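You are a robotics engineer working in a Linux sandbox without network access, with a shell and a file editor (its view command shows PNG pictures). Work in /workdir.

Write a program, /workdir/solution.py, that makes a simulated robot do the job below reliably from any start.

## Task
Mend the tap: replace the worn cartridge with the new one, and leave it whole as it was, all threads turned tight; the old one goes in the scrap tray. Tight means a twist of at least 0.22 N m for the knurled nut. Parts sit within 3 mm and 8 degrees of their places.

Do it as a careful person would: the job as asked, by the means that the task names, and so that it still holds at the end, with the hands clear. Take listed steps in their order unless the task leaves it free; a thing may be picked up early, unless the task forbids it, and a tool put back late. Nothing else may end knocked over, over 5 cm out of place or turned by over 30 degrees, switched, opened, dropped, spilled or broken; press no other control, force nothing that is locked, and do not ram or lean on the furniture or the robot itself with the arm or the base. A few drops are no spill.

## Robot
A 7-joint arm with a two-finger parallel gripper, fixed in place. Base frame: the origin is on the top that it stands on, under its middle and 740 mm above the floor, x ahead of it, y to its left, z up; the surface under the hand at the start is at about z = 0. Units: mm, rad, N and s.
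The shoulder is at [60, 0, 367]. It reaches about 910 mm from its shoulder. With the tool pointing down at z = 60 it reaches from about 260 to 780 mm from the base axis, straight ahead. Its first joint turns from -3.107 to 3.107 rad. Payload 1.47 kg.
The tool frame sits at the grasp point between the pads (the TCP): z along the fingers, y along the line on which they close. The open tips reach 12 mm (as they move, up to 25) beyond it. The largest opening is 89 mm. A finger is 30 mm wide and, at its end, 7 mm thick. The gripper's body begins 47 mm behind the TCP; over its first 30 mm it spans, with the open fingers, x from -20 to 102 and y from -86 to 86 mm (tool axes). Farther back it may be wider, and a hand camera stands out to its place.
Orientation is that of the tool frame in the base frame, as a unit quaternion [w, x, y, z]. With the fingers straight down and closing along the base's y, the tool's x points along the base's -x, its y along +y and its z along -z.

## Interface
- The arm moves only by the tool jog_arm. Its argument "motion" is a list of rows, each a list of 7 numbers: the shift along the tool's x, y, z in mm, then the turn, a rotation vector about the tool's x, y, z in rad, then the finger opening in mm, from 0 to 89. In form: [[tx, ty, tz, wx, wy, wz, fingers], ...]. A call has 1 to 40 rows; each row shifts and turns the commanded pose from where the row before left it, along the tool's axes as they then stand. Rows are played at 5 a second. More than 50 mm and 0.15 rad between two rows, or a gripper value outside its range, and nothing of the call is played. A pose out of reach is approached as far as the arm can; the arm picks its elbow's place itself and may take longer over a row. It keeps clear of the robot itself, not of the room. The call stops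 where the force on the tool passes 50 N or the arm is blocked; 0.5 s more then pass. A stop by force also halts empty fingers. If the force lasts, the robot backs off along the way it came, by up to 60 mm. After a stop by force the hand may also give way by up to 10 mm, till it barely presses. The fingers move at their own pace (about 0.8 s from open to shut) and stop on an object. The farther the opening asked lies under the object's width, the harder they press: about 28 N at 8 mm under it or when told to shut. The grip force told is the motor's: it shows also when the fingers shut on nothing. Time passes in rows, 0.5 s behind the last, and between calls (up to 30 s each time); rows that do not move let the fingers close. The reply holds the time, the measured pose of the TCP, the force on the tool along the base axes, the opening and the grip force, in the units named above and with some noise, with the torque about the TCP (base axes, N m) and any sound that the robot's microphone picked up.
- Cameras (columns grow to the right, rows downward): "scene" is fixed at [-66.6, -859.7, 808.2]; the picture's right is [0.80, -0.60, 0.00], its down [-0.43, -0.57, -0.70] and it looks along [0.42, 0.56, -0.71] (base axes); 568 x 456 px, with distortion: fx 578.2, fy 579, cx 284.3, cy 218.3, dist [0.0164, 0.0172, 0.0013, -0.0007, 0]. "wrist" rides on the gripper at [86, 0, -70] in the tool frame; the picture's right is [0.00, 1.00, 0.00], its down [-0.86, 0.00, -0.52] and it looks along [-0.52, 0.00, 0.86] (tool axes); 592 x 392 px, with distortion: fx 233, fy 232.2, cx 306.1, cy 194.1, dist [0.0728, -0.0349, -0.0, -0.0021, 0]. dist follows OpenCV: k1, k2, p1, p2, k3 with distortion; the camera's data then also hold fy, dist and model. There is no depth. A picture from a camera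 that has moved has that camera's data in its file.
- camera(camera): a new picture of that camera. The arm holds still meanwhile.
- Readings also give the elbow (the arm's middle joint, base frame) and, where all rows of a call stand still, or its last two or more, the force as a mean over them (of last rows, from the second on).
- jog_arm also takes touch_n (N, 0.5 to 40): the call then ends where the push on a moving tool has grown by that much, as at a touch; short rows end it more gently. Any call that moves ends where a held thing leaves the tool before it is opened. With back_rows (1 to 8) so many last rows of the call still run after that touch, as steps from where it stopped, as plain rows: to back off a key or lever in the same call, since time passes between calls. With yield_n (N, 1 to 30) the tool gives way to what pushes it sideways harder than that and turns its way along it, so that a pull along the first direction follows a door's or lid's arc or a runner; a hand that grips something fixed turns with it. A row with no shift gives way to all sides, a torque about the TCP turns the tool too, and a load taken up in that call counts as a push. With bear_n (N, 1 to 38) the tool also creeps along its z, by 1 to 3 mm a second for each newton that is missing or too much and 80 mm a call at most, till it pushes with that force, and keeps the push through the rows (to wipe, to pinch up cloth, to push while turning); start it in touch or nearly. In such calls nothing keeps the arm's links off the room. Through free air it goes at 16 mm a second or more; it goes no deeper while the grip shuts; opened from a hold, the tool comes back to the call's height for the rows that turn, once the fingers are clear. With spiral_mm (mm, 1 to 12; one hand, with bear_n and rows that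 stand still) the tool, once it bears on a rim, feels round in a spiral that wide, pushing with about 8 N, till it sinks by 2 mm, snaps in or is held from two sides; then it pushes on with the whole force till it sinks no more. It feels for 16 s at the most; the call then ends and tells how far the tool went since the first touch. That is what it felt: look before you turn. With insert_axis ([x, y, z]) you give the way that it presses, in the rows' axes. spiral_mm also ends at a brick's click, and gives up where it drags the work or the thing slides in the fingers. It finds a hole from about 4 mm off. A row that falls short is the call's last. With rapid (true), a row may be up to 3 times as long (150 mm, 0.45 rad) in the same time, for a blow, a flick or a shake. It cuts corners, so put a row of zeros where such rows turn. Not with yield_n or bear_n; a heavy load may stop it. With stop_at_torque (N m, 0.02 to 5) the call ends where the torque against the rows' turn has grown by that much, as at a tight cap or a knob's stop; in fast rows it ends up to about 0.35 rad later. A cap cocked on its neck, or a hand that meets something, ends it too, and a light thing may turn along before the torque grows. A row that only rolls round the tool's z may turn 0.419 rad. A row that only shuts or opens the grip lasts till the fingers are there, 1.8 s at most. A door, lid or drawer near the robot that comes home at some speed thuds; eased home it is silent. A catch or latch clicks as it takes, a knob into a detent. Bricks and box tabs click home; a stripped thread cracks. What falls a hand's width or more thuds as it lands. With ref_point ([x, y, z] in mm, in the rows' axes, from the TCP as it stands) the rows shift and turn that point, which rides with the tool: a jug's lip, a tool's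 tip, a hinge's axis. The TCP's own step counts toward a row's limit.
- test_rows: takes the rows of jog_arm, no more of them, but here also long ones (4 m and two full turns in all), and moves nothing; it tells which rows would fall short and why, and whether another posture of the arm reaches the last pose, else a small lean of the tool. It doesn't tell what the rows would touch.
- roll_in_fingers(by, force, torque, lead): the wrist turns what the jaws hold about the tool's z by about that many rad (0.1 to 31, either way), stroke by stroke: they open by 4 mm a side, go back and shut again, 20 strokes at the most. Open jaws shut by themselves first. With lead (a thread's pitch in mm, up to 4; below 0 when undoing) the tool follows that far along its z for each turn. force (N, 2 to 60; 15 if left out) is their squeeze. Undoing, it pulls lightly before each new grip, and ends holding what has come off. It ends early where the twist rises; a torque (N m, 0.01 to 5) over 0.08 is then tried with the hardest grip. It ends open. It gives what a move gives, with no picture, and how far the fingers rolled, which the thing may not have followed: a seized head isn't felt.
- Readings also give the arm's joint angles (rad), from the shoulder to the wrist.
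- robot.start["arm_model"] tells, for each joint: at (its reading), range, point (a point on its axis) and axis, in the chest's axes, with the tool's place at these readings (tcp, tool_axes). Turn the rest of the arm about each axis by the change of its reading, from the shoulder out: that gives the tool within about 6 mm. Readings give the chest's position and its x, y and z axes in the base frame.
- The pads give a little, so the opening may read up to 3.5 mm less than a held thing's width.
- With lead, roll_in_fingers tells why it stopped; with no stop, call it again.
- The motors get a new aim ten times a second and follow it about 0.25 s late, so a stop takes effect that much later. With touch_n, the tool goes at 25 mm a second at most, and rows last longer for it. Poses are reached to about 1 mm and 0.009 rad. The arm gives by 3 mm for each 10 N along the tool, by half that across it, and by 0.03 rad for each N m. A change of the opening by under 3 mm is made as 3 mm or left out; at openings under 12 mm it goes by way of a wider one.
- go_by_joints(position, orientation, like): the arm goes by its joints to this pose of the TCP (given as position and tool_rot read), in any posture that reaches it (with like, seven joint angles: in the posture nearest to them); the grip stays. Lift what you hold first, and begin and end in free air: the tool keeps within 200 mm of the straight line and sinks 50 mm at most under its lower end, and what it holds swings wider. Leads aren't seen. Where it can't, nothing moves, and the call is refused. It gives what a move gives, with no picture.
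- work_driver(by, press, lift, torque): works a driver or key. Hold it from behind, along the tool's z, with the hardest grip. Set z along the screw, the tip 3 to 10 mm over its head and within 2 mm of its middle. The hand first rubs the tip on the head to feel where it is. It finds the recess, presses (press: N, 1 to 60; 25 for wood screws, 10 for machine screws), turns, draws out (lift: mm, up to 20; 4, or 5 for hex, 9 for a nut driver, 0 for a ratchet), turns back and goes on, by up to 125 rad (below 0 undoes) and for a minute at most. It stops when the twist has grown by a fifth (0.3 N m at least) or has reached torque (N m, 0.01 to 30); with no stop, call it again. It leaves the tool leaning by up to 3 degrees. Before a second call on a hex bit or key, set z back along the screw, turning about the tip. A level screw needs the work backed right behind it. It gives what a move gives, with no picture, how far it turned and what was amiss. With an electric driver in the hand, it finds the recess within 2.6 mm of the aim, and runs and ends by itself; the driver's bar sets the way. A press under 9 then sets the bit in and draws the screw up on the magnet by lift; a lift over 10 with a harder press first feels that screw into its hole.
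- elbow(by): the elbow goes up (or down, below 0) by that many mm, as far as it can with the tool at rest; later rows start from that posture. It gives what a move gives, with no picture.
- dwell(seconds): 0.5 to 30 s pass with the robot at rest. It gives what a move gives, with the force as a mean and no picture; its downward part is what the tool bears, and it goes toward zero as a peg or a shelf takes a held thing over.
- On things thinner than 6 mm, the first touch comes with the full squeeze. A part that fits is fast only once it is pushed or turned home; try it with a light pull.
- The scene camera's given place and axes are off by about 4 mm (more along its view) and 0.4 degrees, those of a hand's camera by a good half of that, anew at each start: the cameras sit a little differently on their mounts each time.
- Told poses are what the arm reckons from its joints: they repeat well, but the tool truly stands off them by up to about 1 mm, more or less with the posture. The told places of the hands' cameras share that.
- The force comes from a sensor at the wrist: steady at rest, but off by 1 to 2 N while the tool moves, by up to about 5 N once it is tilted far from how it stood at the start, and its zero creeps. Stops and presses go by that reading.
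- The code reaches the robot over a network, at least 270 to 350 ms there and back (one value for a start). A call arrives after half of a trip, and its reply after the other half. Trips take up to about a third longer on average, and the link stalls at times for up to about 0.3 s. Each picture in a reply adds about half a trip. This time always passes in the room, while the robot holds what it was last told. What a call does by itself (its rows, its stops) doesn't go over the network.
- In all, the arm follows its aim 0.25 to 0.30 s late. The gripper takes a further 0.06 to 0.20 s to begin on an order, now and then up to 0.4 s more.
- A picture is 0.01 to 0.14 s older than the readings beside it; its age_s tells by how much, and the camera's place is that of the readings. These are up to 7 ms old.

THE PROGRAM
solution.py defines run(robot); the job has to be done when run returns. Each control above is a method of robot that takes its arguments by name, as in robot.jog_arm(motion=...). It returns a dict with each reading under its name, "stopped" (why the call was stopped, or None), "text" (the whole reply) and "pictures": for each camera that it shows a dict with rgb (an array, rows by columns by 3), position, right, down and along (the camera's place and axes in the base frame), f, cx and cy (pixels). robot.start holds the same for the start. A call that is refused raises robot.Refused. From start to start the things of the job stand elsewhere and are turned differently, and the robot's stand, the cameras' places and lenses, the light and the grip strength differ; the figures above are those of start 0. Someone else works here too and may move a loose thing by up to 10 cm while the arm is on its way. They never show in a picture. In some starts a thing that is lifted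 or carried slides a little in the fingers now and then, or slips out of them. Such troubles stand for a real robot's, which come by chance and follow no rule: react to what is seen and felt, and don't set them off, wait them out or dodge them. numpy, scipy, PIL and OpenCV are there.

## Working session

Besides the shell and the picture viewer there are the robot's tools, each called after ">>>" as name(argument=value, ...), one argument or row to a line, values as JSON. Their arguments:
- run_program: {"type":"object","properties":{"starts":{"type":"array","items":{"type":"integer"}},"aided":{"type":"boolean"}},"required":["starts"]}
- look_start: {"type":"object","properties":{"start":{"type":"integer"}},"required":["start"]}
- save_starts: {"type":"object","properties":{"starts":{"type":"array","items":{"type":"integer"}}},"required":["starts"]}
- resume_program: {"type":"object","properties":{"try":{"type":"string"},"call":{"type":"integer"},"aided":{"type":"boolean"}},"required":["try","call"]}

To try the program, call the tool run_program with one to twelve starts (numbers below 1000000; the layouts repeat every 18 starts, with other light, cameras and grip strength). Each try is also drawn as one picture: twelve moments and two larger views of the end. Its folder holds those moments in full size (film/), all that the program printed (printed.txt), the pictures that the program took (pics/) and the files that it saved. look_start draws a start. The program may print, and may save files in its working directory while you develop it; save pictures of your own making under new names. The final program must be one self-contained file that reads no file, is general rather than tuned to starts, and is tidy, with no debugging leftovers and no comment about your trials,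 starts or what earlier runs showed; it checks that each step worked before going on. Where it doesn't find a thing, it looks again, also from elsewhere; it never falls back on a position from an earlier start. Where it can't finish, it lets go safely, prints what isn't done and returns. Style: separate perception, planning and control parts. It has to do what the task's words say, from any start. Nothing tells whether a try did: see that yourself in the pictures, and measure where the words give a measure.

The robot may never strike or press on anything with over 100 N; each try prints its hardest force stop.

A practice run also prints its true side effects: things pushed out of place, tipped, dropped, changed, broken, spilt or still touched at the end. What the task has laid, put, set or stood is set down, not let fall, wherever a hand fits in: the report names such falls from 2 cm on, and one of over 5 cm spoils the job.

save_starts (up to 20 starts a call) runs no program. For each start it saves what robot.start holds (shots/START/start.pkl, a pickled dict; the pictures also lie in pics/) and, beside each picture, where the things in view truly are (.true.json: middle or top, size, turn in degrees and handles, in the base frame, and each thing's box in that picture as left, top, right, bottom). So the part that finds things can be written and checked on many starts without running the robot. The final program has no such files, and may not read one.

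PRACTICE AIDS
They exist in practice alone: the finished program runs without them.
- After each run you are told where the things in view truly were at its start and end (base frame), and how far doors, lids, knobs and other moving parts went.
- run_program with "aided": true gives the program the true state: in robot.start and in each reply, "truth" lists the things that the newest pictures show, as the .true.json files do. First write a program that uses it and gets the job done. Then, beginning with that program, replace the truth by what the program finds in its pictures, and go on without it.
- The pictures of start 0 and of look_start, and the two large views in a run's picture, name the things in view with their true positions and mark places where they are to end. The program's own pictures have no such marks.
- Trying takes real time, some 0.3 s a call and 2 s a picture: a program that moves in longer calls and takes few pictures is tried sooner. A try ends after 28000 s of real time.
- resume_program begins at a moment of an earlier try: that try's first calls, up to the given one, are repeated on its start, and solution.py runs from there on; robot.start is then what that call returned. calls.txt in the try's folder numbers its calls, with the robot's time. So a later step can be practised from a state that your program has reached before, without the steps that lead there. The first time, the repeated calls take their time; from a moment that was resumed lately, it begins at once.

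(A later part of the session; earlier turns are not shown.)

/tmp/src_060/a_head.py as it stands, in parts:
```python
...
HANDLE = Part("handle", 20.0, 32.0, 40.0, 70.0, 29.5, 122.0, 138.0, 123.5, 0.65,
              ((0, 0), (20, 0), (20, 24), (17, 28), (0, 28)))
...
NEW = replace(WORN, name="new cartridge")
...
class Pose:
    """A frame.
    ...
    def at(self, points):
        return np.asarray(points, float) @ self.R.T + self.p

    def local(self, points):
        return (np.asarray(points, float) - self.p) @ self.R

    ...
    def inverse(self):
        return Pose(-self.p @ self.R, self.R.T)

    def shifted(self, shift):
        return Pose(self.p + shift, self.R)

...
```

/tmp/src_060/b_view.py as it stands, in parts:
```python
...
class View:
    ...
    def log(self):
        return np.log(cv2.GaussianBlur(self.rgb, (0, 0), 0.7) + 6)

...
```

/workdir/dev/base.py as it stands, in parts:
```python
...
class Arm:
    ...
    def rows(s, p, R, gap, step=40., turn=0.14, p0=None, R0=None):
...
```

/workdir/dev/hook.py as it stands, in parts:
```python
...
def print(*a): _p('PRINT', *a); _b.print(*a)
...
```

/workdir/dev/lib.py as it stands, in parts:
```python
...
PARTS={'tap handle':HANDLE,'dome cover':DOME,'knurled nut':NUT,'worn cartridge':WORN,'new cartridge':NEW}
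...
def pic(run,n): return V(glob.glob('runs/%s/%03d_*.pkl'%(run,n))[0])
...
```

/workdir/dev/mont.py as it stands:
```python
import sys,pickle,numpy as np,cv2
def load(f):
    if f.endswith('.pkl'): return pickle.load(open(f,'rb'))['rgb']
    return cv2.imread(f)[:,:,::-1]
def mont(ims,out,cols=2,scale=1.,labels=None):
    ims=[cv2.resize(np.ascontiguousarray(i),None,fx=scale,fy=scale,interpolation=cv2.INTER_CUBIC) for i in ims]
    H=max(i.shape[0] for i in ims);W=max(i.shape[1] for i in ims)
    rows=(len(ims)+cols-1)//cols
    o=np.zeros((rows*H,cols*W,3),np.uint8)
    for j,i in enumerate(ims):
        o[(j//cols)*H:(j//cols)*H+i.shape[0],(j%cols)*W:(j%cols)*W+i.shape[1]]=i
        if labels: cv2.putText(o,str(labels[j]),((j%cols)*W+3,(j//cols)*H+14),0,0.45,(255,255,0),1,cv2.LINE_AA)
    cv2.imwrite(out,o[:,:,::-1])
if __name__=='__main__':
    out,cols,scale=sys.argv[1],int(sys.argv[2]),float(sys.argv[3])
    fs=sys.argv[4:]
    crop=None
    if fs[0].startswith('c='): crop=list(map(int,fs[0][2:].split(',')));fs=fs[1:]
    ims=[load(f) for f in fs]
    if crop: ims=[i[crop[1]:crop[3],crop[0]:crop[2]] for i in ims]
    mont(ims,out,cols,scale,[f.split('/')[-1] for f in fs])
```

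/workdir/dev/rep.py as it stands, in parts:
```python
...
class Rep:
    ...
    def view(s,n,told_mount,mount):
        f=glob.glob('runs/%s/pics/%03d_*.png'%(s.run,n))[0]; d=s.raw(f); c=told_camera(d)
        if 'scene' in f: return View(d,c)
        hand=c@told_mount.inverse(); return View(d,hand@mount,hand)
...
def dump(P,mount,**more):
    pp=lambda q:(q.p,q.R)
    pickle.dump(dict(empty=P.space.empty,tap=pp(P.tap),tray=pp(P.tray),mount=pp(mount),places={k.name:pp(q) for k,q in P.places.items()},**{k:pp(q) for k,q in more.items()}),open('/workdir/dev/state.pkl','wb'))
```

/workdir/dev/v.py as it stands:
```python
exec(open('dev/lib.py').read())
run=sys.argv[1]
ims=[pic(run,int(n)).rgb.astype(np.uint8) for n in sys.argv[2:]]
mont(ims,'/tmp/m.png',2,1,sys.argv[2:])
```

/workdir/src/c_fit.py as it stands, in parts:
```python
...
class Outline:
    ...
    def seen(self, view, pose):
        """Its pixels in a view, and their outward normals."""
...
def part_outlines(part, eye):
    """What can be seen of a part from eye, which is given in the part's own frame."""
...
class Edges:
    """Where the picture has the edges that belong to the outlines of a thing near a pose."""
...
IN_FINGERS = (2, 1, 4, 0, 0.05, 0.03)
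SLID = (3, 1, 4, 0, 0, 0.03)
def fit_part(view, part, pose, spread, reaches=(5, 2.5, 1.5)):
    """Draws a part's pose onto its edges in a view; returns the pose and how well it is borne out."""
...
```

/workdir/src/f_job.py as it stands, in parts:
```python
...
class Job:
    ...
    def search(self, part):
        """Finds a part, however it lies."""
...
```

>>> run_program(
  starts=[294,295,296],
  aided=true,
)

```text
start 294: the program ran to its end; ended at 1397 s after 581 calls; force stops 3, the hardest at 50 N; side effects: none; picture: runs/068_start294/film.png
truly, at the start (base frame, mm): new cartridge middle [405.0, -6.0, 33.0], turned -123.0 degrees; dome cover middle [325.0, 200.0, 104.0], turned -90.0 degrees; tap handle middle [298.0, 200.0, 138.0], turned -90.0 degrees; scrap top [290.0, 452.0, 4.0], turned -51.0 degrees; tap leaflet middle [486.0, 315.0, 133.0], turned -89.0 degrees
truly, at the end (base frame, mm): new cartridge middle [324.0, 200.0, 105.0], turned -90.0 degrees; knurled nut middle [325.0, 200.0, 100.0], turned 143.0 degrees; dome cover middle [325.0, 200.0, 104.0], turned -91.0 degrees; tap handle middle [406.0, 190.0, 45.0], turned -91.0 degrees; worn cartridge middle [281.0, 463.0, 37.0], turned -108.0 degrees; scrap top [290.0, 452.0, 4.0], turned -51.0 degrees; tap leaflet middle [491.0, 316.0, 133.0], turned -88.0 degrees; scrap tray middle [290.0, 452.0, 13.0], turned -51.0 degrees
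truly, parts that move: tool box lid turns from 0 (shut) to 105 (open) degrees: -0 at the start, -0 to -0 on the way, -0 at the end
height 4.505524899817402
comes_up knurled nut True 0.5 [-0.5, 0.2, 0.2]
comes_up dome cover True 0.7 [-0.4, 0.4, -0.3]
Mishap: the dome cover did not snap home.
comes_up dome cover False 0.1 [0.5, 0.5, -7.1]
Mishap: something is in the hand's way.
comes_up handle True -0.1 [-0.6, -0.7, -0.3]
Mishap: the handle did not snap home.
comes_up handle True 0.1 [-0.2, -0.1, -0.5]
Mishap: the handle did not snap home.
comes_up handle True -0.2 [-0.6, -0.5, -0.4]
Mishap: the handle did not snap home.
comes_up handle True 0.0 [-0.9, -0.1, 0.0]
Mishap: the handle did not snap home.
Gave up pressing on the handle: the handle did not snap home.
Not done: pressing on the handle.
t 1396.8 looks 78 cpu 102

start 295: the program ran to its end; ended at 702 s after 227 calls; force stops 0; side effects: none; picture: runs/068_start295/film.png
truly, at the start (base frame, mm): new cartridge middle [425.0, 54.0, 33.0], turned 172.0 degrees; dome cover middle [442.0, -18.0, 104.0], turned -135.0 degrees; tap handle middle [423.0, 2.0, 138.0], turned -135.0 degrees; scrap top [545.0, 247.0, 4.0], turned -134.0 degrees
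truly, at the end (base frame, mm): new cartridge middle [450.0, 97.0, 15.0], turned 162.0 degrees; knurled nut middle [360.0, 260.0, 8.0], turned -15.0 degrees; dome cover middle [437.0, 163.0, 14.0], turned -163.0 degrees; tap handle middle [321.0, 139.0, 16.0], turned -135.0 degrees; worn cartridge middle [523.0, 226.0, 37.0], turned 97.0 degrees; scrap top [545.0, 247.0, 4.0], turned -134.0 degrees; scrap tray middle [545.0, 247.0, 13.0], turned -134.0 degrees; tap leaflet middle [749.0, 41.0, 133.0], turned -137.0 degrees
Mishap: the new cartridge slipped out of the fingers.
Mishap: the new cartridge was not reached.
Mishap: the new cartridge was not reached.
Mishap: the new cartridge was not reached.
Mishap: the new cartridge was not reached.
Mishap: the new cartridge was not reached.
Gave up fitting the new cartridge: the new cartridge was not reached.
Not done: fitting the new cartridge; tightening the nut; pressing on the dome cover; pressing on the handle.
t 701.6 looks 50 cpu 82

start 296: the program ran to its end; ended at 1237 s after 495 calls; force stops 0; side effects: none; picture: runs/068_start296/film.png
truly, at the start (base frame, mm): new cartridge middle [706.0, 92.0, 33.0], turned -73.0 degrees; dome cover middle [550.0, 275.0, 104.0], turned 0.0 degrees; tap handle middle [550.0, 248.0, 138.0], turned 0.0 degrees; scrap top [297.0, 328.0, 4.0], turned 9.0 degrees
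truly, at the end (base frame, mm): dome cover middle [550.0, 275.0, 104.0], turned -1.0 degrees; tap handle middle [550.0, 248.0, 138.0], turned 0.0 degrees; worn cartridge middle [275.0, 320.0, 37.0], turned -106.0 degrees; scrap top [297.0, 328.0, 4.0], turned 9.0 degrees; tap leaflet middle [404.0, 532.0, 133.0], turned 2.0 degrees; scrap tray middle [297.0, 328.0, 13.0], turned 9.0 degrees
height 4.059247830966768
comes_up knurled nut True 0.4 [-0.8, -0.5, -0.1]
comes_up dome cover True 1.2 [-1.0, -0.9, 1.3]
Mishap: the dome cover did not snap home.
comes_up dome cover False 0.3 [5.5, 0.8, -6.8]
comes_up handle True 0.7 [1.2, 0.8, -0.3]
Mishap: the handle did not snap home.
comes_up handle True 0.1 [7.1, 3.8, -8.4]
Mishap: the handle did not snap home.
comes_up handle False 0.2 [4.5, 1.2, -7.0]
The tap is mended.
t 1236.8 looks 74 cpu 101
```

```bash
cd /workdir; awk '/^fit_cartridge/{f=1} f' runs/068_start295/log.txt | grep -v "WOUND\|ROLL" | cut -c1-190 | head -120
```

```text
(no output)
```

```bash
cd /workdir; awk '/^press_on t=[0-9]* handle/{f=1} f' runs/068_start294/log.txt | grep -v "WOUND\|ROLL" | cut -c1-190 | head -90; grep -n "passed its limit\|50 N\|limit" runs/068_start294/log.txt | cut -c1-200
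```

```text
443:        | stop: stopped in row 10: the force on the tool passed its limit at 50 N (the [326.3 202.3 143.3] [-2.8  0.8  3.8] 14.0
460:        | stop: stopped in row 10: the force on the tool passed its limit at 50 N (the [325.1 201.1 143.4] [-1.9 -2.   2.8] 14.0
485:        | stop: stopped in row 10: the force on the tool passed its limit at 50 N (the [326.6 201.7 143.4] [ 0.1 -1.8  2. ] 16.4
```

```bash
cd /workdir; grep -v "WOUND\|ROLL" runs/068_start295/log.txt | awk '/put_on t=[0-9]* new/{f=1} f' | cut -c1-190 | head -90
```

```text
    put_on t=400 new cartridge
      take_loose t=400 new cartridge
        see_lug t=400
          travel t=400 [337.9  40.  190. ] y8 p-0 r0.0
          spot t=412 new cartridge   130
            | #26 find new cartridge (130, 0.0) sup 0.67 [424.7  51.7  -0. ] err [-0.2 -0.8 -0. ] -82deg tilt 0
            -> True
          | #26 lug 0.77 err [-0.2 -0.8 -0. ] 0deg tilt 0
          -> True
        take_standing t=412 new cartridge
          choose t=412 
            -> [424.7  51.7  62. ] y-98 p-0 r1.9
          travel t=416 [424.7  51.7 150. ] y-98 p-0 r1.9
          | #27 fit new cartridge sup 0.71 moved [-0.1  0.6  0. ] tilt 0.0 err [ 0.3 -0.2 -0. ] 0deg tilt 0
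          | #28 fit new cartridge sup 0.63 moved [-0.3  0.1  0. ] tilt 0.0 err [ 0.2 -0.5 -0. ] 0deg tilt 0
          | #29 fit new cartridge sup 0.60 moved [-0.1 -0.2  0. ] tilt 0.0 err [ 0.5 -0.6 -0. ] 0deg tilt 0
          note_grip t=428 new cartridge [424.2  52.1  -0. ] y82 p-0 r-1.3
            | #30 fit new cartridge sup 0.53 moved [-0.4 -0.1  0. ] tilt 0.0 err [ 0.6 -0.7 -0. ] 0deg tilt 0
            | #30 fit new cartridge sup 0.53 moved [ 0.   0.9 -1.5] tilt 0.3 err [-0.3 -0.8 -1.5] 0deg tilt 0
            held [  0.4  -0.2 -62. ] y-180 p-0 r0.0 gap 23.9
          -> True
      bring_over_tap t=435 new cartridge np.float64(2.3546048305925553)
        travel t=435 [442.2 -16.6 182. ] y-45 p-0 r0.7
          | way 64,-31,42 66,-26,42 68,-22,42 71,-17,42 73,-13,42 76,-8,42 78,-4,42 80,-2,69 81,0,96 67,0,108 54,0,120 27,0,120 0,0,120 0,0,119
          | stop: stopped in row 4: the held thing left the tool [406.5  46.8 104.8] [0. 0. 0.] 14.1
          RAISED Dropped the new cartridge slipped out of the fingers
        RAISED Dropped the new cartridge slipped out of the fingers
      RAISED Dropped the new cartridge slipped out of the fingers
    RAISED Dropped the new cartridge slipped out of the fingers
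PRINT Mishap: the new cartridge slipped out of the fingers.
  recover t=438 
    fallen_onto_tap t=443 new cartridge [406.5  46.8 104.8] y-74 p0 r1.4
    search t=443 new cartridge
      travel t=444 [406.5  46.8 200. ] y8 p-0 r0.0
      | #31 find new cartridge (200, 0.0) sup 0.21 [447.2  79.3   0. ] err [ -4.5 -15.9  18. ] -72deg tilt 90
      | #31 strays [[446.0, 79.0]] TRUE [450.0, 97.0, 15.0]
      inspect t=448 new cartridge 
        travel t=448 [434.5  87.8 122. ] y143 p-0 r-2.3
        travel t=456 [457.2  89.3 110. ] y44 p-0 r-0.6
        travel t=461 [438.9  65.8 146. ] y-120 p-0 r2.3
        | #32 body new cartridge [446.5  78.8   0. ] sup 0.79 tilt 90 TRUE (90, array([ 1.8, -0.2,  0.8]))
  fit_cartridge t=468
    put_on t=468 new cartridge
      take_loose t=468 new cartridge
        take_awkward t=468 new cartridge
          choose t=468 
            -> [451.8  96.8  33.8] y-18 p-0 r0.5
          travel t=474 [451.8  96.8 150. ] y-18 p-0 r0.5
          | stop: stopped in row 10: TOUCH [454.5  96.   38.2] [-0.3 -0.5  1.6] 81.3
          RAISED Missed the new cartridge was not reached
        RAISED Missed the new cartridge was not reached
      RAISED Missed the new cartridge was not reached
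    RAISED Missed the new cartridge was not reached
PRINT Mishap: the new cartridge was not reached.
  recover t=486 
    search t=491 new cartridge
      travel t=492 [441.9  65.4 200. ] y10 p-0 r0.0
      | #35 find new cartridge (200, 0.0) sup 0.40 [447.8  78.8  -0. ] err [ -4.6 -16.2  17.9] -72deg tilt 90
      | #35 strays [[446.0, 77.0]] TRUE [450.0, 97.0, 15.0]
      inspect t=495 new cartridge 
        travel t=495 [433.9  86.4 128. ] y143 p-0 r-2.3
        travel t=502 [456.6  87.8 110. ] y44 p-0 r-0.6
        travel t=507 [438.3  64.4 146. ] y-120 p-0 r2.3
        | #36 body new cartridge [445.9  77.4   0. ] sup 0.85 tilt 90 TRUE (90, array([ 1.6, -0.4, -0.1]))
  fit_cartridge t=514
    put_on t=514 new cartridge
      take_loose t=514 new cartridge
        take_awkward t=514 new cartridge
          choose t=514 
            -> [449.6  90.3  30.3] y-108 p-32 r2.1
          travel t=520 [470.2 155.  141.2] y-108 p-32 r2.2
          | stop: stopped in row 10: TOUCH [450.3  96.   39.3] [-2.1  0.4  0.7] 48.1
          RAISED Missed the new cartridge was not reached
        RAISED Missed the new cartridge was not reached
      RAISED Missed the new cartridge was not reached
    RAISED Missed the new cartridge was not reached
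PRINT Mishap: the new cartridge was not reached.
  recover t=531 
    search t=538 new cartridge
      travel t=540 [441.6  65.1 200. ] y10 p-0 r0.0
      | #39 find new cartridge (200, 0.0) sup 0.31 [447.2  79.   -0. ] err [ -5. -16.  18.] -72deg tilt 90
      | #39 strays [[446.0, 77.0]] TRUE [450.0, 97.0, 15.0]
      inspect t=545 new cartridge 
        travel t=545 [433.6  86.1 128. ] y143 p-0 r-2.3
        travel t=552 [456.4  87.6 116. ] y44 p-0 r-0.6
        travel t=557 [438.   64.2 146. ] y-120 p-0 r2.3
        | #40 body new cartridge [445.6  77.1   0. ] sup 0.76 tilt 91 TRUE (90, array([ 1.8, -0.3,  0.3]))
  fit_cartridge t=565
    put_on t=565 new cartridge
      take_loose t=565 new cartridge
```

```bash
cd /workdir; grep -v "WOUND\|ROLL" runs/068_start294/log.txt | awk '/press_on t=[0-9]* handle/{f=1} f' | cut -c1-190 | head -130
```

```text
  press_on t=959 handle
    put_on t=959 handle
      take_loose t=959 handle
        take_standing t=959 handle
          choose t=959 
            -> [181.  299.6  29.5] y-178 p-0 r-2.0
          travel t=962 [181.  299.6 150. ] y-178 p-0 r-2.0
          | #67 fit handle sup 0.55 moved [-0.4  1.  -0. ] tilt 0.0 err [-0.2 -0.6 -0. ] 0deg tilt 0
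          | #68 fit handle sup 0.47 moved [-0.7  0.   0. ] tilt 0.0 err [ 0.5 -0.6  0. ] 1deg tilt 0
          | #69 fit handle sup 0.72 moved [-0.   0.1 -0. ] tilt 0.0 err [ 0.5 -0.7  0. ] 0deg tilt 0
          note_grip t=976 handle [180.  300.7   0. ] y-180 p-0 r-2.0
            | #70 fit handle sup 0.55 moved [-0.1 -0.3 -0. ] tilt 0.0 err [0.6 0.4 0. ] -0deg tilt 0
            | #70 fit handle sup 0.61 moved [ 1.3  0.1 -0.6] tilt 0.6 err [-0.7  0.3 -0.6] 0deg tilt 0
            held [ -0.1   0.4 -29.6] y-0 p-0 r3.1 gap 39.5
          -> True
      bring_over_tap t=982 handle np.float64(3.1359115717067296)
        travel t=982 [324.8 200.1 184.6] y-180 p0 r-2.5
          | way 135,-88,42 125,-76,48 116,-64,54 108,-51,54 101,-39,54 95,-26,54 89,-13,54 87,-6,87 84,0,120 70,0,138 56,0,156 42,0,174 28,0,192 0,0,192 0,0,173 0,0,155
        check_hold t=988
          | #71 slide handle sup 0.47 moved [0.1 0.  0. ] tilt 1.0 err [-1.1  0.   0. ] -0deg tilt 1
        check_hold t=992
          | #72 slide handle sup 0.66 moved [ 2.5 -0.3  0.8] tilt 2.2 err [ 1.8  0.5 -0.2] -0deg tilt 0
      sink t=994 handle
        | stop: stopped in row 12: TOUCH [327.6 200.5 167.5] [-0.7 -0.8  0.2] 39.5
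        check_hold t=998
          | #73 slide handle sup 0.55 moved [-2.8  0.  -1.9] tilt 0.6 err [-2.3 -0.4 -1.8] -1deg tilt 0
        wiggle t=998 0.06
        | stop: stopped in row 7: TOUCH [329.9 201.3 166. ] [-1.  -0.5  0.3] 39.5
        check_hold t=1002
          | #74 slide handle sup 0.53 moved [-2.9  0.  -2.8] tilt 4.7 err [-4.5  0.5 -9.1] -0deg tilt 7
        wiggle t=1002 -0.12
        | stop: stopped in row 6: TOUCH [329.8 200.7 165.6] [-1.  -0.8  1.5] 39.5
        check_hold t=1008
          | #75 slide handle sup 0.61 moved [3.5 0.  2.1] tilt 7.7 err [-0.8 -0.2 -7.4] 0deg tilt 9
        wiggle t=1008 0.18
        | stop: stopped in row 7: TOUCH [331.6 201.2 164.5] [-1.2 -0.7  0.4] 39.5
        check_hold t=1014
          | #76 slide handle sup 0.46 moved [-1.5 -0.2 -0.5] tilt 7.2 err [ -2.4   0.3 -10. ] -0deg tilt 13
        wiggle t=1014 -0.24
        | stop: stopped in row 6: TOUCH [333.8 199.7 163.4] [-0.6 -1.1  0.2] 39.5
        check_hold t=1020
          | #77 slide handle sup 0.59 moved [ 0.7  0.  -0.4] tilt 15.4 err [ -0.5   0.4 -13.4] 0deg tilt 17
        wiggle t=1020 0.3
        check_hold t=1029
          | #78 slide handle sup 0.31 moved [ -9.4   0.3 -19.7] tilt 15.5 err [ -3.   -0.2 -47.5] -1deg tilt 48
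        -> [342.1 202.5 121.8] y-169 p-16 r-2.7
      swivel t=1029  np.float64(-0.2026460532528808
        -> np.float64(-0.2022392782488218
    reach_round t=1040 handle 
      travel t=1042 [325.1 199.8 208. ] y180 p-0 r-2.5
      | stop: stopped in row 11: TOUCH [325.1 200.1 164.3] [-0.4 -0.2  0.5] 69.9
      RAISED Trouble something is in the hand's way
    RAISED Trouble something is in the hand's way
PRINT Mishap: something is in the hand's way.
  recover t=1046 
  press_on t=1051 handle
    put_on t=1051 handle
      reach_round t=1051 handle 
        travel t=1052 [325.1 199.8 208. ] y-0 p-0 r0.7
    press t=1068 handle 24
      | stop: stopped in row 2: TOUCH [324.4 200.1 186.8] [-0.8 -0.4 -0.3] 17.9
      press t=1077 24
      -> False
    press t=1082 handle 30
      | stop: stopped in row 3: TOUCH [325.7 199.9 186.3] [-0.2 -0.6 -0.3] 17.9
      press t=1085 30
      -> False
    press t=1091 handle 36
      | stop: stopped in row 3: TOUCH [325.6 199.9 186.1] [ 1.2 -0.1 -0.1] 17.9
      press t=1094 36
      -> False
    reach_round t=1099 handle 
      travel t=1101 [325.1 199.8 208. ] y-0 p-0 r0.7
PRINT comes_up handle True -0.1 [-0.6, -0.7, -0.3]
    RAISED Trouble the handle did not snap home
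PRINT Mishap: the handle did not snap home.
  recover t=1138 
  press_on t=1142 handle
    put_on t=1142 handle
      reach_round t=1142 handle 
        travel t=1143 [325.1 199.8 208. ] y-0 p-0 r0.7
    press t=1153 handle 24
      press t=1157 24
      -> False
    press t=1164 handle 30
      press t=1169 30
      -> False
    press t=1175 handle 36
      press t=1181 36
        | stop: stopped in row 10: the force on the tool passed its limit at 50 N (the [326.3 202.3 143.3] [-2.8  0.8  3.8] 14.0
      -> False
    reach_round t=1187 handle 
      travel t=1189 [325.1 199.8 208. ] y-0 p-0 r0.7
PRINT comes_up handle True 0.1 [-0.2, -0.1, -0.5]
    RAISED Trouble the handle did not snap home
PRINT Mishap: the handle did not snap home.
  recover t=1219 
  press_on t=1223 handle
    put_on t=1223 handle
      reach_round t=1223 handle 
        travel t=1224 [325.1 199.8 208. ] y-0 p-0 r0.7
    press t=1234 handle 24
      press t=1239 24
      -> False
    press t=1244 handle 30
      press t=1249 30
        | stop: stopped in row 10: the force on the tool passed its limit at 50 N (the [325.1 201.1 143.4] [-1.9 -2.   2.8] 14.0
      -> False
    press t=1255 handle 36
      press t=1259 36
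        | stop: stopped in row 3: the held thing left the tool [326.  201.4 143.3] [-0.5  0.6  0.6] 14.3
      -> False
    reach_round t=1265 handle 
      travel t=1267 [325.1 199.8 208. ] y-0 p-0 r0.7
PRINT comes_up handle True -0.2 [-0.6, -0.5, -0.4]
    RAISED Trouble the handle did not snap home
PRINT Mishap: the handle did not snap home.
  recover t=1299 
  press_on t=1303 handle
    put_on t=1303 handle
      reach_round t=1303 handle 
        travel t=1305 [325.1 199.8 208. ] y-0 p-0 r0.7
    press t=1321 handle 24
      press t=1326 24
        | stop: stopped in row 3: the held thing left the tool [325.2 199.7 144.9] [-0.4 -0.6 -0.6] 14.0
      -> False
    press t=1332 handle 30
      press t=1338 30
      -> False
    press t=1345 handle 36
```

```bash
cd /workdir; grep -v "WOUND\|ROLL" runs/068_start295/log.txt | awk '/put_on t=[0-9]* new/{f=1} f' | cut -c1-190 | tail -n +90 | grep -A4 "choose t\| body "; python3 dev/v.py 068_start295 35 36 37 38 39 41
```

```text
          choose t=565 
            -> [451.8  96.7  33.3] y162 p-0 r-2.6
          travel t=571 [451.8  96.7 150. ] y162 p-0 r-2.6
          | stop: stopped in row 10: TOUCH [454.1  97.9  37.8] [-0.3 -0.6  2.2] 81.3
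          RAISED Missed the new cartridge was not reached
--
        | #44 body new cartridge [445.9  77.2   0. ] sup 0.84 tilt 90 TRUE (90, array([ 1.8, -0.2,  0.8]))
  fit_cartridge t=622
    put_on t=622 new cartridge
      take_loose t=622 new cartridge
        take_awkward t=622 new cartridge
          choose t=622 
            -> [447.   81.5  33.8] y73 p-0 r-1.1
          travel t=628 [447.   81.5 150. ] y73 p-0 r-1.1
          | stop: stopped in row 10: TOUCH [447.7  81.7  44.8] [-0.7  0.5  1.7] 48.1
          RAISED Missed the new cartridge was not reached
--
        | #48 body new cartridge [445.9  77.3   0. ] sup 0.80 tilt 91 TRUE (90, array([ 1.8, -0.1,  0.3]))
  fit_cartridge t=672
    put_on t=672 new cartridge
      take_loose t=672 new cartridge
        take_awkward t=672 new cartridge
          choose t=672 
            -> [449.7  90.1  31.1] y72 p30 r-1.0
          travel t=678 [469.2 151.7 144. ] y72 p30 r-0.9
          | stop: stopped in row 9: TOUCH [452.7  98.   43.5] [-0.9  0.8  0.6] 48.1
          RAISED Missed the new cartridge was not reached
```

View /tmp/m.png

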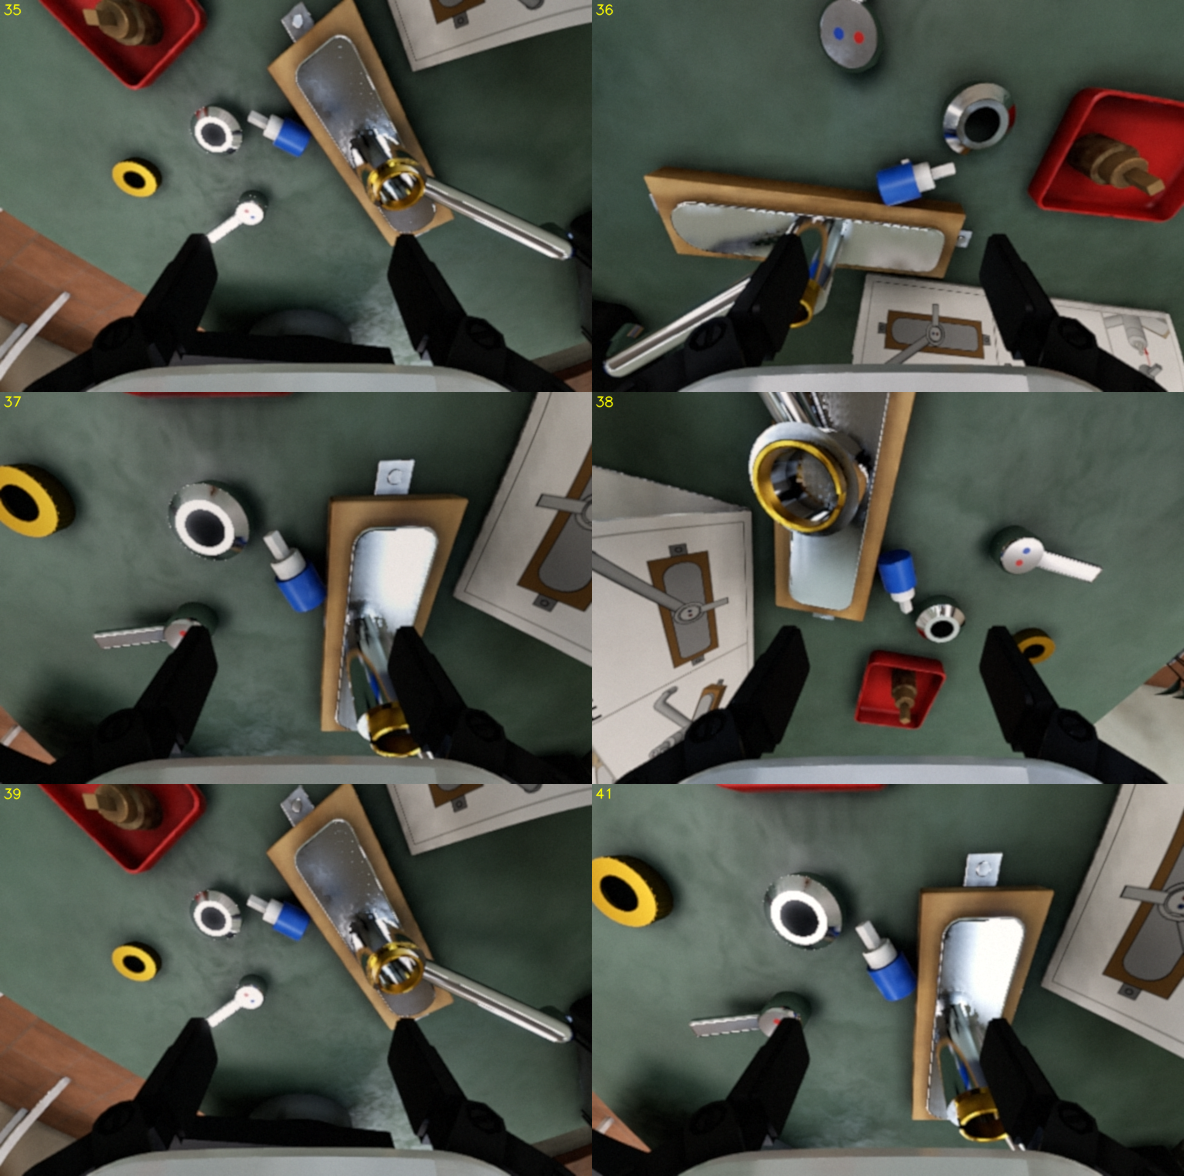

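```bash
cd /workdir; cat > /tmp/t6.py <<'E'
import glob,re,collections
C=collections.Counter(); E=collections.defaultdict(list)
for f in sorted(glob.glob('runs/0[4-6]*/log.txt')):
    if f[5:8]<'043': continue
    L=open(f).read().split('\n')
    for i,l in enumerate(L):
        m=re.match(r'( *)sink t=\d+ (.*)',l)
        if m:
            j=i+1
            while L[j].startswith(m[1]+' '): j+=1
            blk=L[i:j]; w=sum('wiggle t' in x for x in blk); fr=sum('feel_round t' in x for x in blk)
            C[m[2],min(w,1),min(fr,1)]+=1
            pre=[x for x in L[max(i-6,0):i] if ' slide ' in x]
            if pre and 'err' in pre[-1]:
                e=re.search(r'err \[(.*?)\] (\S+)deg',pre[-1]); E[m[2]].append([float(x) for x in e[1].split()]+[float(e[2])])
            if w or fr:
                print(f[5:-8],m[2],w,fr,'|',re.sub(r'\s+',' ',pre[-1])[-75:] if pre else '','|',' '.join(re.search(r'\[(.*?)\]',x)[1].split()[2] for x in blk if 'stop:' in x))
print(C)
E
python3 /tmp/t6.py; grep -h " slide handle" runs/04[3-9]*/log.txt runs/0[56]*/log.txt | wc -l; cat /tmp/t28.out
```

```text
043_start225 handle 2 0 | e sup 0.65 moved [-0.2 -0.1 -0.2] tilt 0.7 err [-0.1 -0.1 -0.5] 0deg tilt 1 | 167.5 166.1 152.7
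043_start228 new cartridge 0 1 | cartridge sup 0.60 moved [0.7 0.2 1. ] tilt 0.4 err [-0. 0. 1.] 1deg tilt 0 | 162. 133.3
043_start228 handle 1 0 | andle sup 0.81 moved [-0.3 0. -0.2] tilt 0.4 err [0.8 0.2 0.4] -0deg tilt 0 | 164.5 152.5
043_start231 handle 1 0 | ndle sup 0.76 moved [-0.1 0.1 -0. ] tilt 0.2 err [-0.7 0.1 0.5] 1deg tilt 1 | 165.6
043_start233 handle 1 0 | le sup 0.79 moved [-0.1 0.1 -0.1] tilt 0.2 err [ 0.3 0.2 -0.3] -1deg tilt 0 | 166.3 153.3
043_start235 new cartridge 4 1 | idge sup 0.71 moved [-0.3 0. -0.4] tilt 0.3 err [-0.2 0. -0.4] -0deg tilt 0 | 162.9 133.9 133.9 133.9 134. 133.9 133.9 133.7 133.7
043_start236 handle 1 0 | le sup 0.53 moved [-0.1 0.5 -0.1] tilt 0.2 err [-0.9 -1.4 -1.6] 1deg tilt 0 | 166.4 153.6
048_start238 handle 1 0 | ndle sup 0.81 moved [0.2 0.1 0.3] tilt 1.1 err [-1.1 0.4 -0. ] -1deg tilt 0 | 164.3 152.2
048_start240 new cartridge 0 1 | ridge sup 0.63 moved [1. 0.2 1.2] tilt 0.3 err [ 0.2 -0.1 -0.1] 2deg tilt 0 | 161.4 133.4 133.4
048_start240 handle 1 0 | dle sup 0.75 moved [-0.2 -0. -0.1] tilt 1.2 err [-1.9 0.2 -1.1] 1deg tilt 1 | 165. 153.
048_start246 new cartridge 0 1 | idge sup 0.75 moved [ 0.3 0. -0.5] tilt 1.2 err [-0.9 0.5 -2. ] 0deg tilt 0 | 162.7 134.8
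048_start246 handle 2 0 | dle sup 0.72 moved [-0.4 -0. -0.3] tilt 0.8 err [-1. -0.9 0.2] -0deg tilt 1 | 166.3 165.4 153.2
048_start247 handle 2 0 | andle sup 0.72 moved [0.2 0. 0.2] tilt 0.8 err [-2.1 -0.5 -0.9] 0deg tilt 0 | 165.8 165.7 153.3
049_start243 new cartridge 1 0 | ge sup 0.66 moved [ 0. -0.2 -0.4] tilt 0.5 err [ 0.7 -0.4 -0.2] 6deg tilt 0 | 140.4 134.9
049_start254 new cartridge 2 0 | tridge sup 0.59 moved [0.9 0.4 1.1] tilt 0.6 err [1.6 1.5 0.9] -6deg tilt 0 | 139.1 138.8 134.2
049_start254 handle 1 0 | dle sup 0.61 moved [ 0.6 -0.1 0.3] tilt 0.6 err [-0.7 0.7 -1.8] 1deg tilt 1 | 165.1 152.5
049_start257 handle 2 0 | andle sup 0.78 moved [0.7 0. 0.7] tilt 0.4 err [ 1.9 -0.7 0.7] -1deg tilt 0 | 165.6 165.3
054_start258 new cartridge 1 0 | ge sup 0.65 moved [-0.5 0.2 -0.7] tilt 0.4 err [ 0.3 -0.3 -0.6] 3deg tilt 0 | 140.1
054_start259 handle 1 0 | handle sup 0.79 moved [0.4 0.1 0.4] tilt 0.8 err [ 0.4 -0. 0.4] 1deg tilt 0 | 165.4 152.8
054_start267 handle 2 0 | ndle sup 0.84 moved [-1.2 -0. -0.7] tilt 0.5 err [-0.8 0. 0.4] -0deg tilt 3 | 166.6 166.4 154.3
054_start269 handle 1 0 | le sup 0.86 moved [-0.9 0.1 -0.4] tilt 0.7 err [-0.3 0.4 -0.1] -0deg tilt 0 | 164.9 152.6
055_start272 handle 1 0 | handle sup 0.76 moved [0.2 0. 0.1] tilt 1.1 err [-0.8 0.5 -0.4] 0deg tilt 0 | 165.4 152.9
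055_start276 new cartridge 1 0 | tridge sup 0.76 moved [ 1.3 -0. 1.7] tilt 0.4 err [0.3 0.1 0.8] 2deg tilt 0 | 133.9 133.8
055_start276 handle 1 0 | le sup 0.75 moved [-0.4 -0. -0.4] tilt 0.7 err [-0.7 0.1 -0.6] -1deg tilt 0 | 165.3 152.7
055_start277 new cartridge 0 1 | ridge sup 0.60 moved [ 0.1 0. -0. ] tilt 2.0 err [-0.2 0.4 1.8] 2deg tilt 1 | 162.5 134.1 134.1
055_start278 new cartridge 2 0 | dge sup 0.62 moved [ 0.3 -0. 0.3] tilt 0.2 err [-0.9 -0.1 0.1] -3deg tilt 0 | 140.1 139.7
055_start279 new cartridge 0 1 | ge sup 0.62 moved [ 0.9 -0.2 1.3] tilt 0.7 err [ 0.6 -0.4 0.5] -1deg tilt 1 | 163.2 134.8 134.8
057_start290 handle 1 0 | e sup 0.75 moved [ 0.2 -0.1 0.1] tilt 1.2 err [-3.5 -0.9 -1.2] -1deg tilt 0 | 165.7
067_start287 new cartridge 2 0 | rtridge sup 0.68 moved [-0. -0. -0.1] tilt 0.3 err [-1. 0. 0.] -5deg tilt 0 | 139.6 139.2 134.4
068_start294 handle 5 0 | le sup 0.66 moved [ 2.5 -0.3 0.8] tilt 2.2 err [ 1.8 0.5 -0.2] -0deg tilt 0 | 167.5 166. 165.6 164.5 163.4
Counter({('knurled nut', 0, 0): 67, ('dome cover', 0, 0): 65, ('new cartridge', 0, 0): 54, ('handle', 0, 0): 46, ('handle', 1, 0): 18, ('new cartridge', 1, 0): 6, ('new cartridge', 0, 1): 5, ('new cartridge', 1, 1): 1})
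287
255
255
```

```bash
cd /workdir; cat > /tmp/t7.py <<'E'
import glob,re,numpy as np
for part in ('handle','dome cover','knurled nut','new cartridge'):
  n=0; rows=[]
  for f in sorted(glob.glob('runs/0[4-6]*/log.txt')):
    if f[5:8]<'043': continue
    L=open(f).read().split('\n'); ctx=''
    for l in L:
        s=l.strip()
        if s.startswith(('sink','set_down','put_on','bring_over')): ctx=s.split()[0]
        m=re.search(r'#(\d+) slide %s sup (\S+) moved \[(.*?)\] tilt (\S+) err \[(.*?)\] (\S+)deg tilt (\d+)'%part,l)
        if m and ctx in('put_on','bring_over_tap'):
            n+=1; mv=np.array(m[3].split(),float); e=np.array(m[5].split(),float)
            if np.linalg.norm(mv)>1.5: rows.append('  %s #%s sup %s mv %s tilt %s/%s err %s'%(f[5:-8],m[1],m[2],mv,m[4],m[7],e))
  print(part,n,len(rows)); print('\n'.join(rows))
E
python3 /tmp/t7.py
```

```text
handle 118 8
  043_start225 #63 sup 0.75 mv [ 2.  -0.1  1.5] tilt 0.5/0 err [ 0.5 -0.3  0.4]
  043_start236 #78 sup 0.59 mv [-1.8  0.1 -1.5] tilt 0.2/0 err [-1.  -1.  -2.7]
  048_start240 #60 sup 0.69 mv [-1.3  0.1 -1. ] tilt 0.7/1 err [-1.4 -0.2 -1.5]
  048_start242 #53 sup 0.93 mv [1.7 0.2 1.1] tilt 0.3/1 err [-1.2 -0.3  0.7]
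  049_start254 #54 sup 0.61 mv [-2.2 -0.2 -0.5] tilt 5.5/4 err [-3.1  0.3  0.1]
  054_start261 #62 sup 0.82 mv [ 1.2 -0.1  1.1] tilt 0.5/0 err [ 0.5 -0.1  1. ]
  055_start272 #70 sup 0.70 mv [1.3 0.  0.9] tilt 1.1/0 err [-1.8 -0.2 -0.2]
  068_start294 #72 sup 0.66 mv [ 2.5 -0.3  0.8] tilt 2.2/0 err [ 1.8  0.5 -0.2]
dome cover 130 5
  043_start228 #97 sup 0.95 mv [ 0.9 -0.1 -8.4] tilt 0.0/0 err [ 1.1 -0.6  0.6]
  043_start233 #48 sup 0.79 mv [ 0.   0.3 -7.7] tilt 0.5/2 err [ 0.5 -0.5  0.3]
  048_start243 #54 sup 0.81 mv [ 0.6 -0.1 -3.2] tilt 0.4/0 err [ 0.5 -0.8  0.6]
  054_start265 #44 sup 0.85 mv [-0.2  0.2 -5.2] tilt 0.5/1 err [0.3 0.8 0.2]
  055_start279 #51 sup 0.81 mv [ 0.8 -0.1 -1.6] tilt 0.8/0 err [ 1.  -0.4  1.1]
knurled nut 134 6
  043_start207 #39 sup 0.73 mv [ 1.1 -0.1  1.1] tilt 0.7/0 err [-0.5  0.4  0.2]
  048_start238 #72 sup 0.62 mv [-0.6 -0.  -4.1] tilt 1.0/0 err [-1.  -0.6 -1.1]
  049_start238 #36 sup 0.75 mv [ 0.4 -0.1 -2.4] tilt 0.9/2 err [ 0.4  0.  -0.4]
  049_start248 #36 sup 0.67 mv [-1.4 -0.1 -1.1] tilt 1.0/1 err [-2.4 -0.6 -1.3]
  049_start255 #43 sup 0.76 mv [ 0.9  0.1 -5.1] tilt 0.2/0 err [-0.3 -0.4  0.3]
  055_start276 #46 sup 0.62 mv [-0.6 -0.1 -5.2] tilt 1.1/1 err [-0.4 -0.3  0.3]
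new cartridge 118 17
  043_start229 #35 sup 0.57 mv [ 0.9 -0.   1.4] tilt 0.3/0 err [-1.  -0.2 -0.4]
  043_start230 #30 sup 0.65 mv [0.8 0.2 1.7] tilt 1.5/0 err [-0.7  0.1  1.1]
  043_start235 #33 sup 0.69 mv [1.7 0.2 2.4] tilt 0.1/0 err [-0.1  0.3  0.8]
  043_start236 #39 sup 0.54 mv [1.5 0.1 1.8] tilt 1.4/1 err [ 1.1 -1.5  2.5]
  048_start238 #59 sup 0.75 mv [1.5 0.  1. ] tilt 0.4/0 err [-0.5 -0.3 -0.3]
  048_start246 #29 sup 0.69 mv [-1.   0.  -1.6] tilt 0.2/0 err [-0.6 -0.2 -1.9]
  049_start251 #43 sup 0.57 mv [0.7 0.  1.6] tilt 2.0/1 err [-0.3 -0.9  2.8]
  054_start259 #29 sup 0.63 mv [ 2.2 -0.6  2.6] tilt 0.8/0 err [-0.7 -0.7  0.2]
  054_start265 #30 sup 0.62 mv [ 0.9 -0.   1.3] tilt 0.2/0 err [ 0.5 -0.2 -0.1]
  054_start269 #30 sup 0.68 mv [ 1.1 -0.2  1.5] tilt 0.4/0 err [ 1.7 -1.   1.2]
  055_start271 #30 sup 0.62 mv [-1.   0.2 -1.4] tilt 0.8/0 err [-0.9  0.7 -0.5]
  055_start274 #29 sup 0.69 mv [ 0.8 -0.1  1.3] tilt 0.6/0 err [0.6 0.4 0.9]
  055_start276 #39 sup 0.76 mv [ 1.3 -0.   1.7] tilt 0.4/0 err [0.3 0.1 0.8]
  055_start277 #30 sup 0.60 mv [ 2.8 -0.3  2.2] tilt 0.7/0 err [1.  0.3 0.9]
  055_start279 #29 sup 0.71 mv [-1.2  0.  -1.7] tilt 0.4/1 err [-0.6  0.3 -0.7]
  055_start279 #30 sup 0.62 mv [ 0.9 -0.2  1.3] tilt 0.7/1 err [ 0.6 -0.4  0.5]
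  068_start296 #29 sup 0.69 mv [1.  0.  1.3] tilt 0.3/0 err [-1.1  0.2  0.6]
```

```bash
cd /workdir; pgrep -f t28.py; cat > dev/t30.py <<'E'
import os
os.environ['OMP_NUM_THREADS']='1'; os.environ['OPENBLAS_NUM_THREADS']='1'
exec(open('dev/lib.py').read())
cv2.setNumThreads(1)
from multiprocessing import Pool
NAMES={'handle':'tap handle'}
seqs=[]
for f in sorted(glob.glob('runs/0[4-6]*/log.txt')):
    if f[5:8]<'043': continue
    run=f.split('/')[1]; grip=None; cur=None; ctx=''
    for l in open(f):
        s=l.strip()
        if s.startswith(('sink','set_down','put_on','bring_over','take_awk')): ctx=s.split()[0]
        if s.startswith('note_grip'): cur=dict(run=run,grip=None,checks=[]); seqs.append(cur)
        m=re.search(r'#(\d+) fit (.*?) sup',l)
        if m and cur and cur['grip'] is None: cur['grip']=int(m[1]); cur['name']=m[2]
        m=re.search(r'#(\d+) slide',l)
        if m and cur and ctx in('put_on','bring_over_tap','sink'): cur['checks'].append((int(m[1]),ctx))
seqs=[s for s in seqs if s['checks'] and s['checks'][0][1]!='sink']
def slide_v(view,part,pose,slid,free,gain):
    best=fit_part(view,part,pose,slid)
    guesses=[pose.shifted(view.hand.R@[x,0,z]) for x in np.arange(-18,19,3) for z in np.arange(-18,22,3)]
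    outlines=part_outlines(part,pose.local(view.camera.p))
    guesses.sort(key=lambda g:-Edges(view,g,outlines,3).weights.sum())
    for g,spread in [(g,SLID) for g in guesses[:4]]+[(g,IN_FINGERS) for g in guesses[:4]]:
        fit=fit_part(view,part,g,spread,reaches=(5,2.5,1.5,1.5))
        if fit[1]>best[1]+gain: best=fit
    return best
def slide_w(view,part,pose,slid,free,gain):
    """guesses along z first; sideways ones only for a clear gain"""
    outlines=part_outlines(part,pose.local(view.camera.p))
    def top(xs,n):
        gs=[pose.shifted(view.hand.R@[x,0,z]) for x in xs for z in np.arange(-18,22,3)]
        return sorted(gs,key=lambda g:-Edges(view,g,outlines,3).weights.sum())[:n]
    best=fit_part(view,part,pose,slid); down=top([0],2); anyw=top(np.arange(-18,19,3),4)
    for g,spread,gn in [(g,slid,0.1) for g in down]+[(pose,free,0.12)]+[(g,IN_FINGERS,gain) for g in anyw]:
        fit=fit_part(view,part,g,spread,reaches=(5,2.5,1.5,1.5))
        if fit[1]>best[1]+gn: best=fit
    return best
VAR={'old':(slide_v,SLID,IN_FINGERS,0.12),'w.2':(slide_w,(0.3,1,4,0,0,0.03),(0.3,1,4,0,0.05,0.03),0.2),'w.3':(slide_w,(0.15,1,4,0,0,0.03),(0.15,1,4,0,0.05,0.03),0.3)}
def work(s):
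    key=NAMES.get(s['name'],s['name']); part=PARTS[key]
    v0=pic(s['run'],s['grip']); v1=pic(s['run'],s['checks'][0][0]); held0=Pose(*v1.d['held']); out=[]
    for name,(fn,slid,free,gain) in VAR.items():
        held=held0; gripped=v0.hand.inverse()@fit_part(v0,part,v0.hand@held,free if name=='old' else slid)[0]
        for n,ctx in s['checks']:
            v=pic(s['run'],n); seen,sup=fn(v,part,v.hand@gripped,slid,free,gain); seen=v.hand.inverse()@seen; sl=seen@gripped.inverse()
            if sup>=0.35 and (np.linalg.norm(seen.p-gripped.p)>1.5 or sl.tilt>0.01): held,gripped=sl@held,seen
            t=v.truth.get(key)
            if t:
                p=v.hand@held; mid=p.at([27.5 if part is HANDLE else 0,0,part.height/2])
                if part is NEW: y=np.radians(t['yaw']-90); mid=mid+1.5*np.array([np.cos(y),np.sin(y),0])
                out.append((name,key,s['run'],n,ctx,sup,*(v.hand.R.T@(mid-t['centre'])),np.degrees(p.tilt),t['tilt']))
    return out
if __name__=='__main__':
    print(len(seqs),flush=True)
    with Pool(2) as P: out=sum(P.map(work,seqs,4),[])
    pickle.dump(out,open('/tmp/slides.pkl','wb'))
E
time python3 dev/t30.py
```

```text
250
real	8m40.845s
user	16m59.567s
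sys	0m1.610s
```

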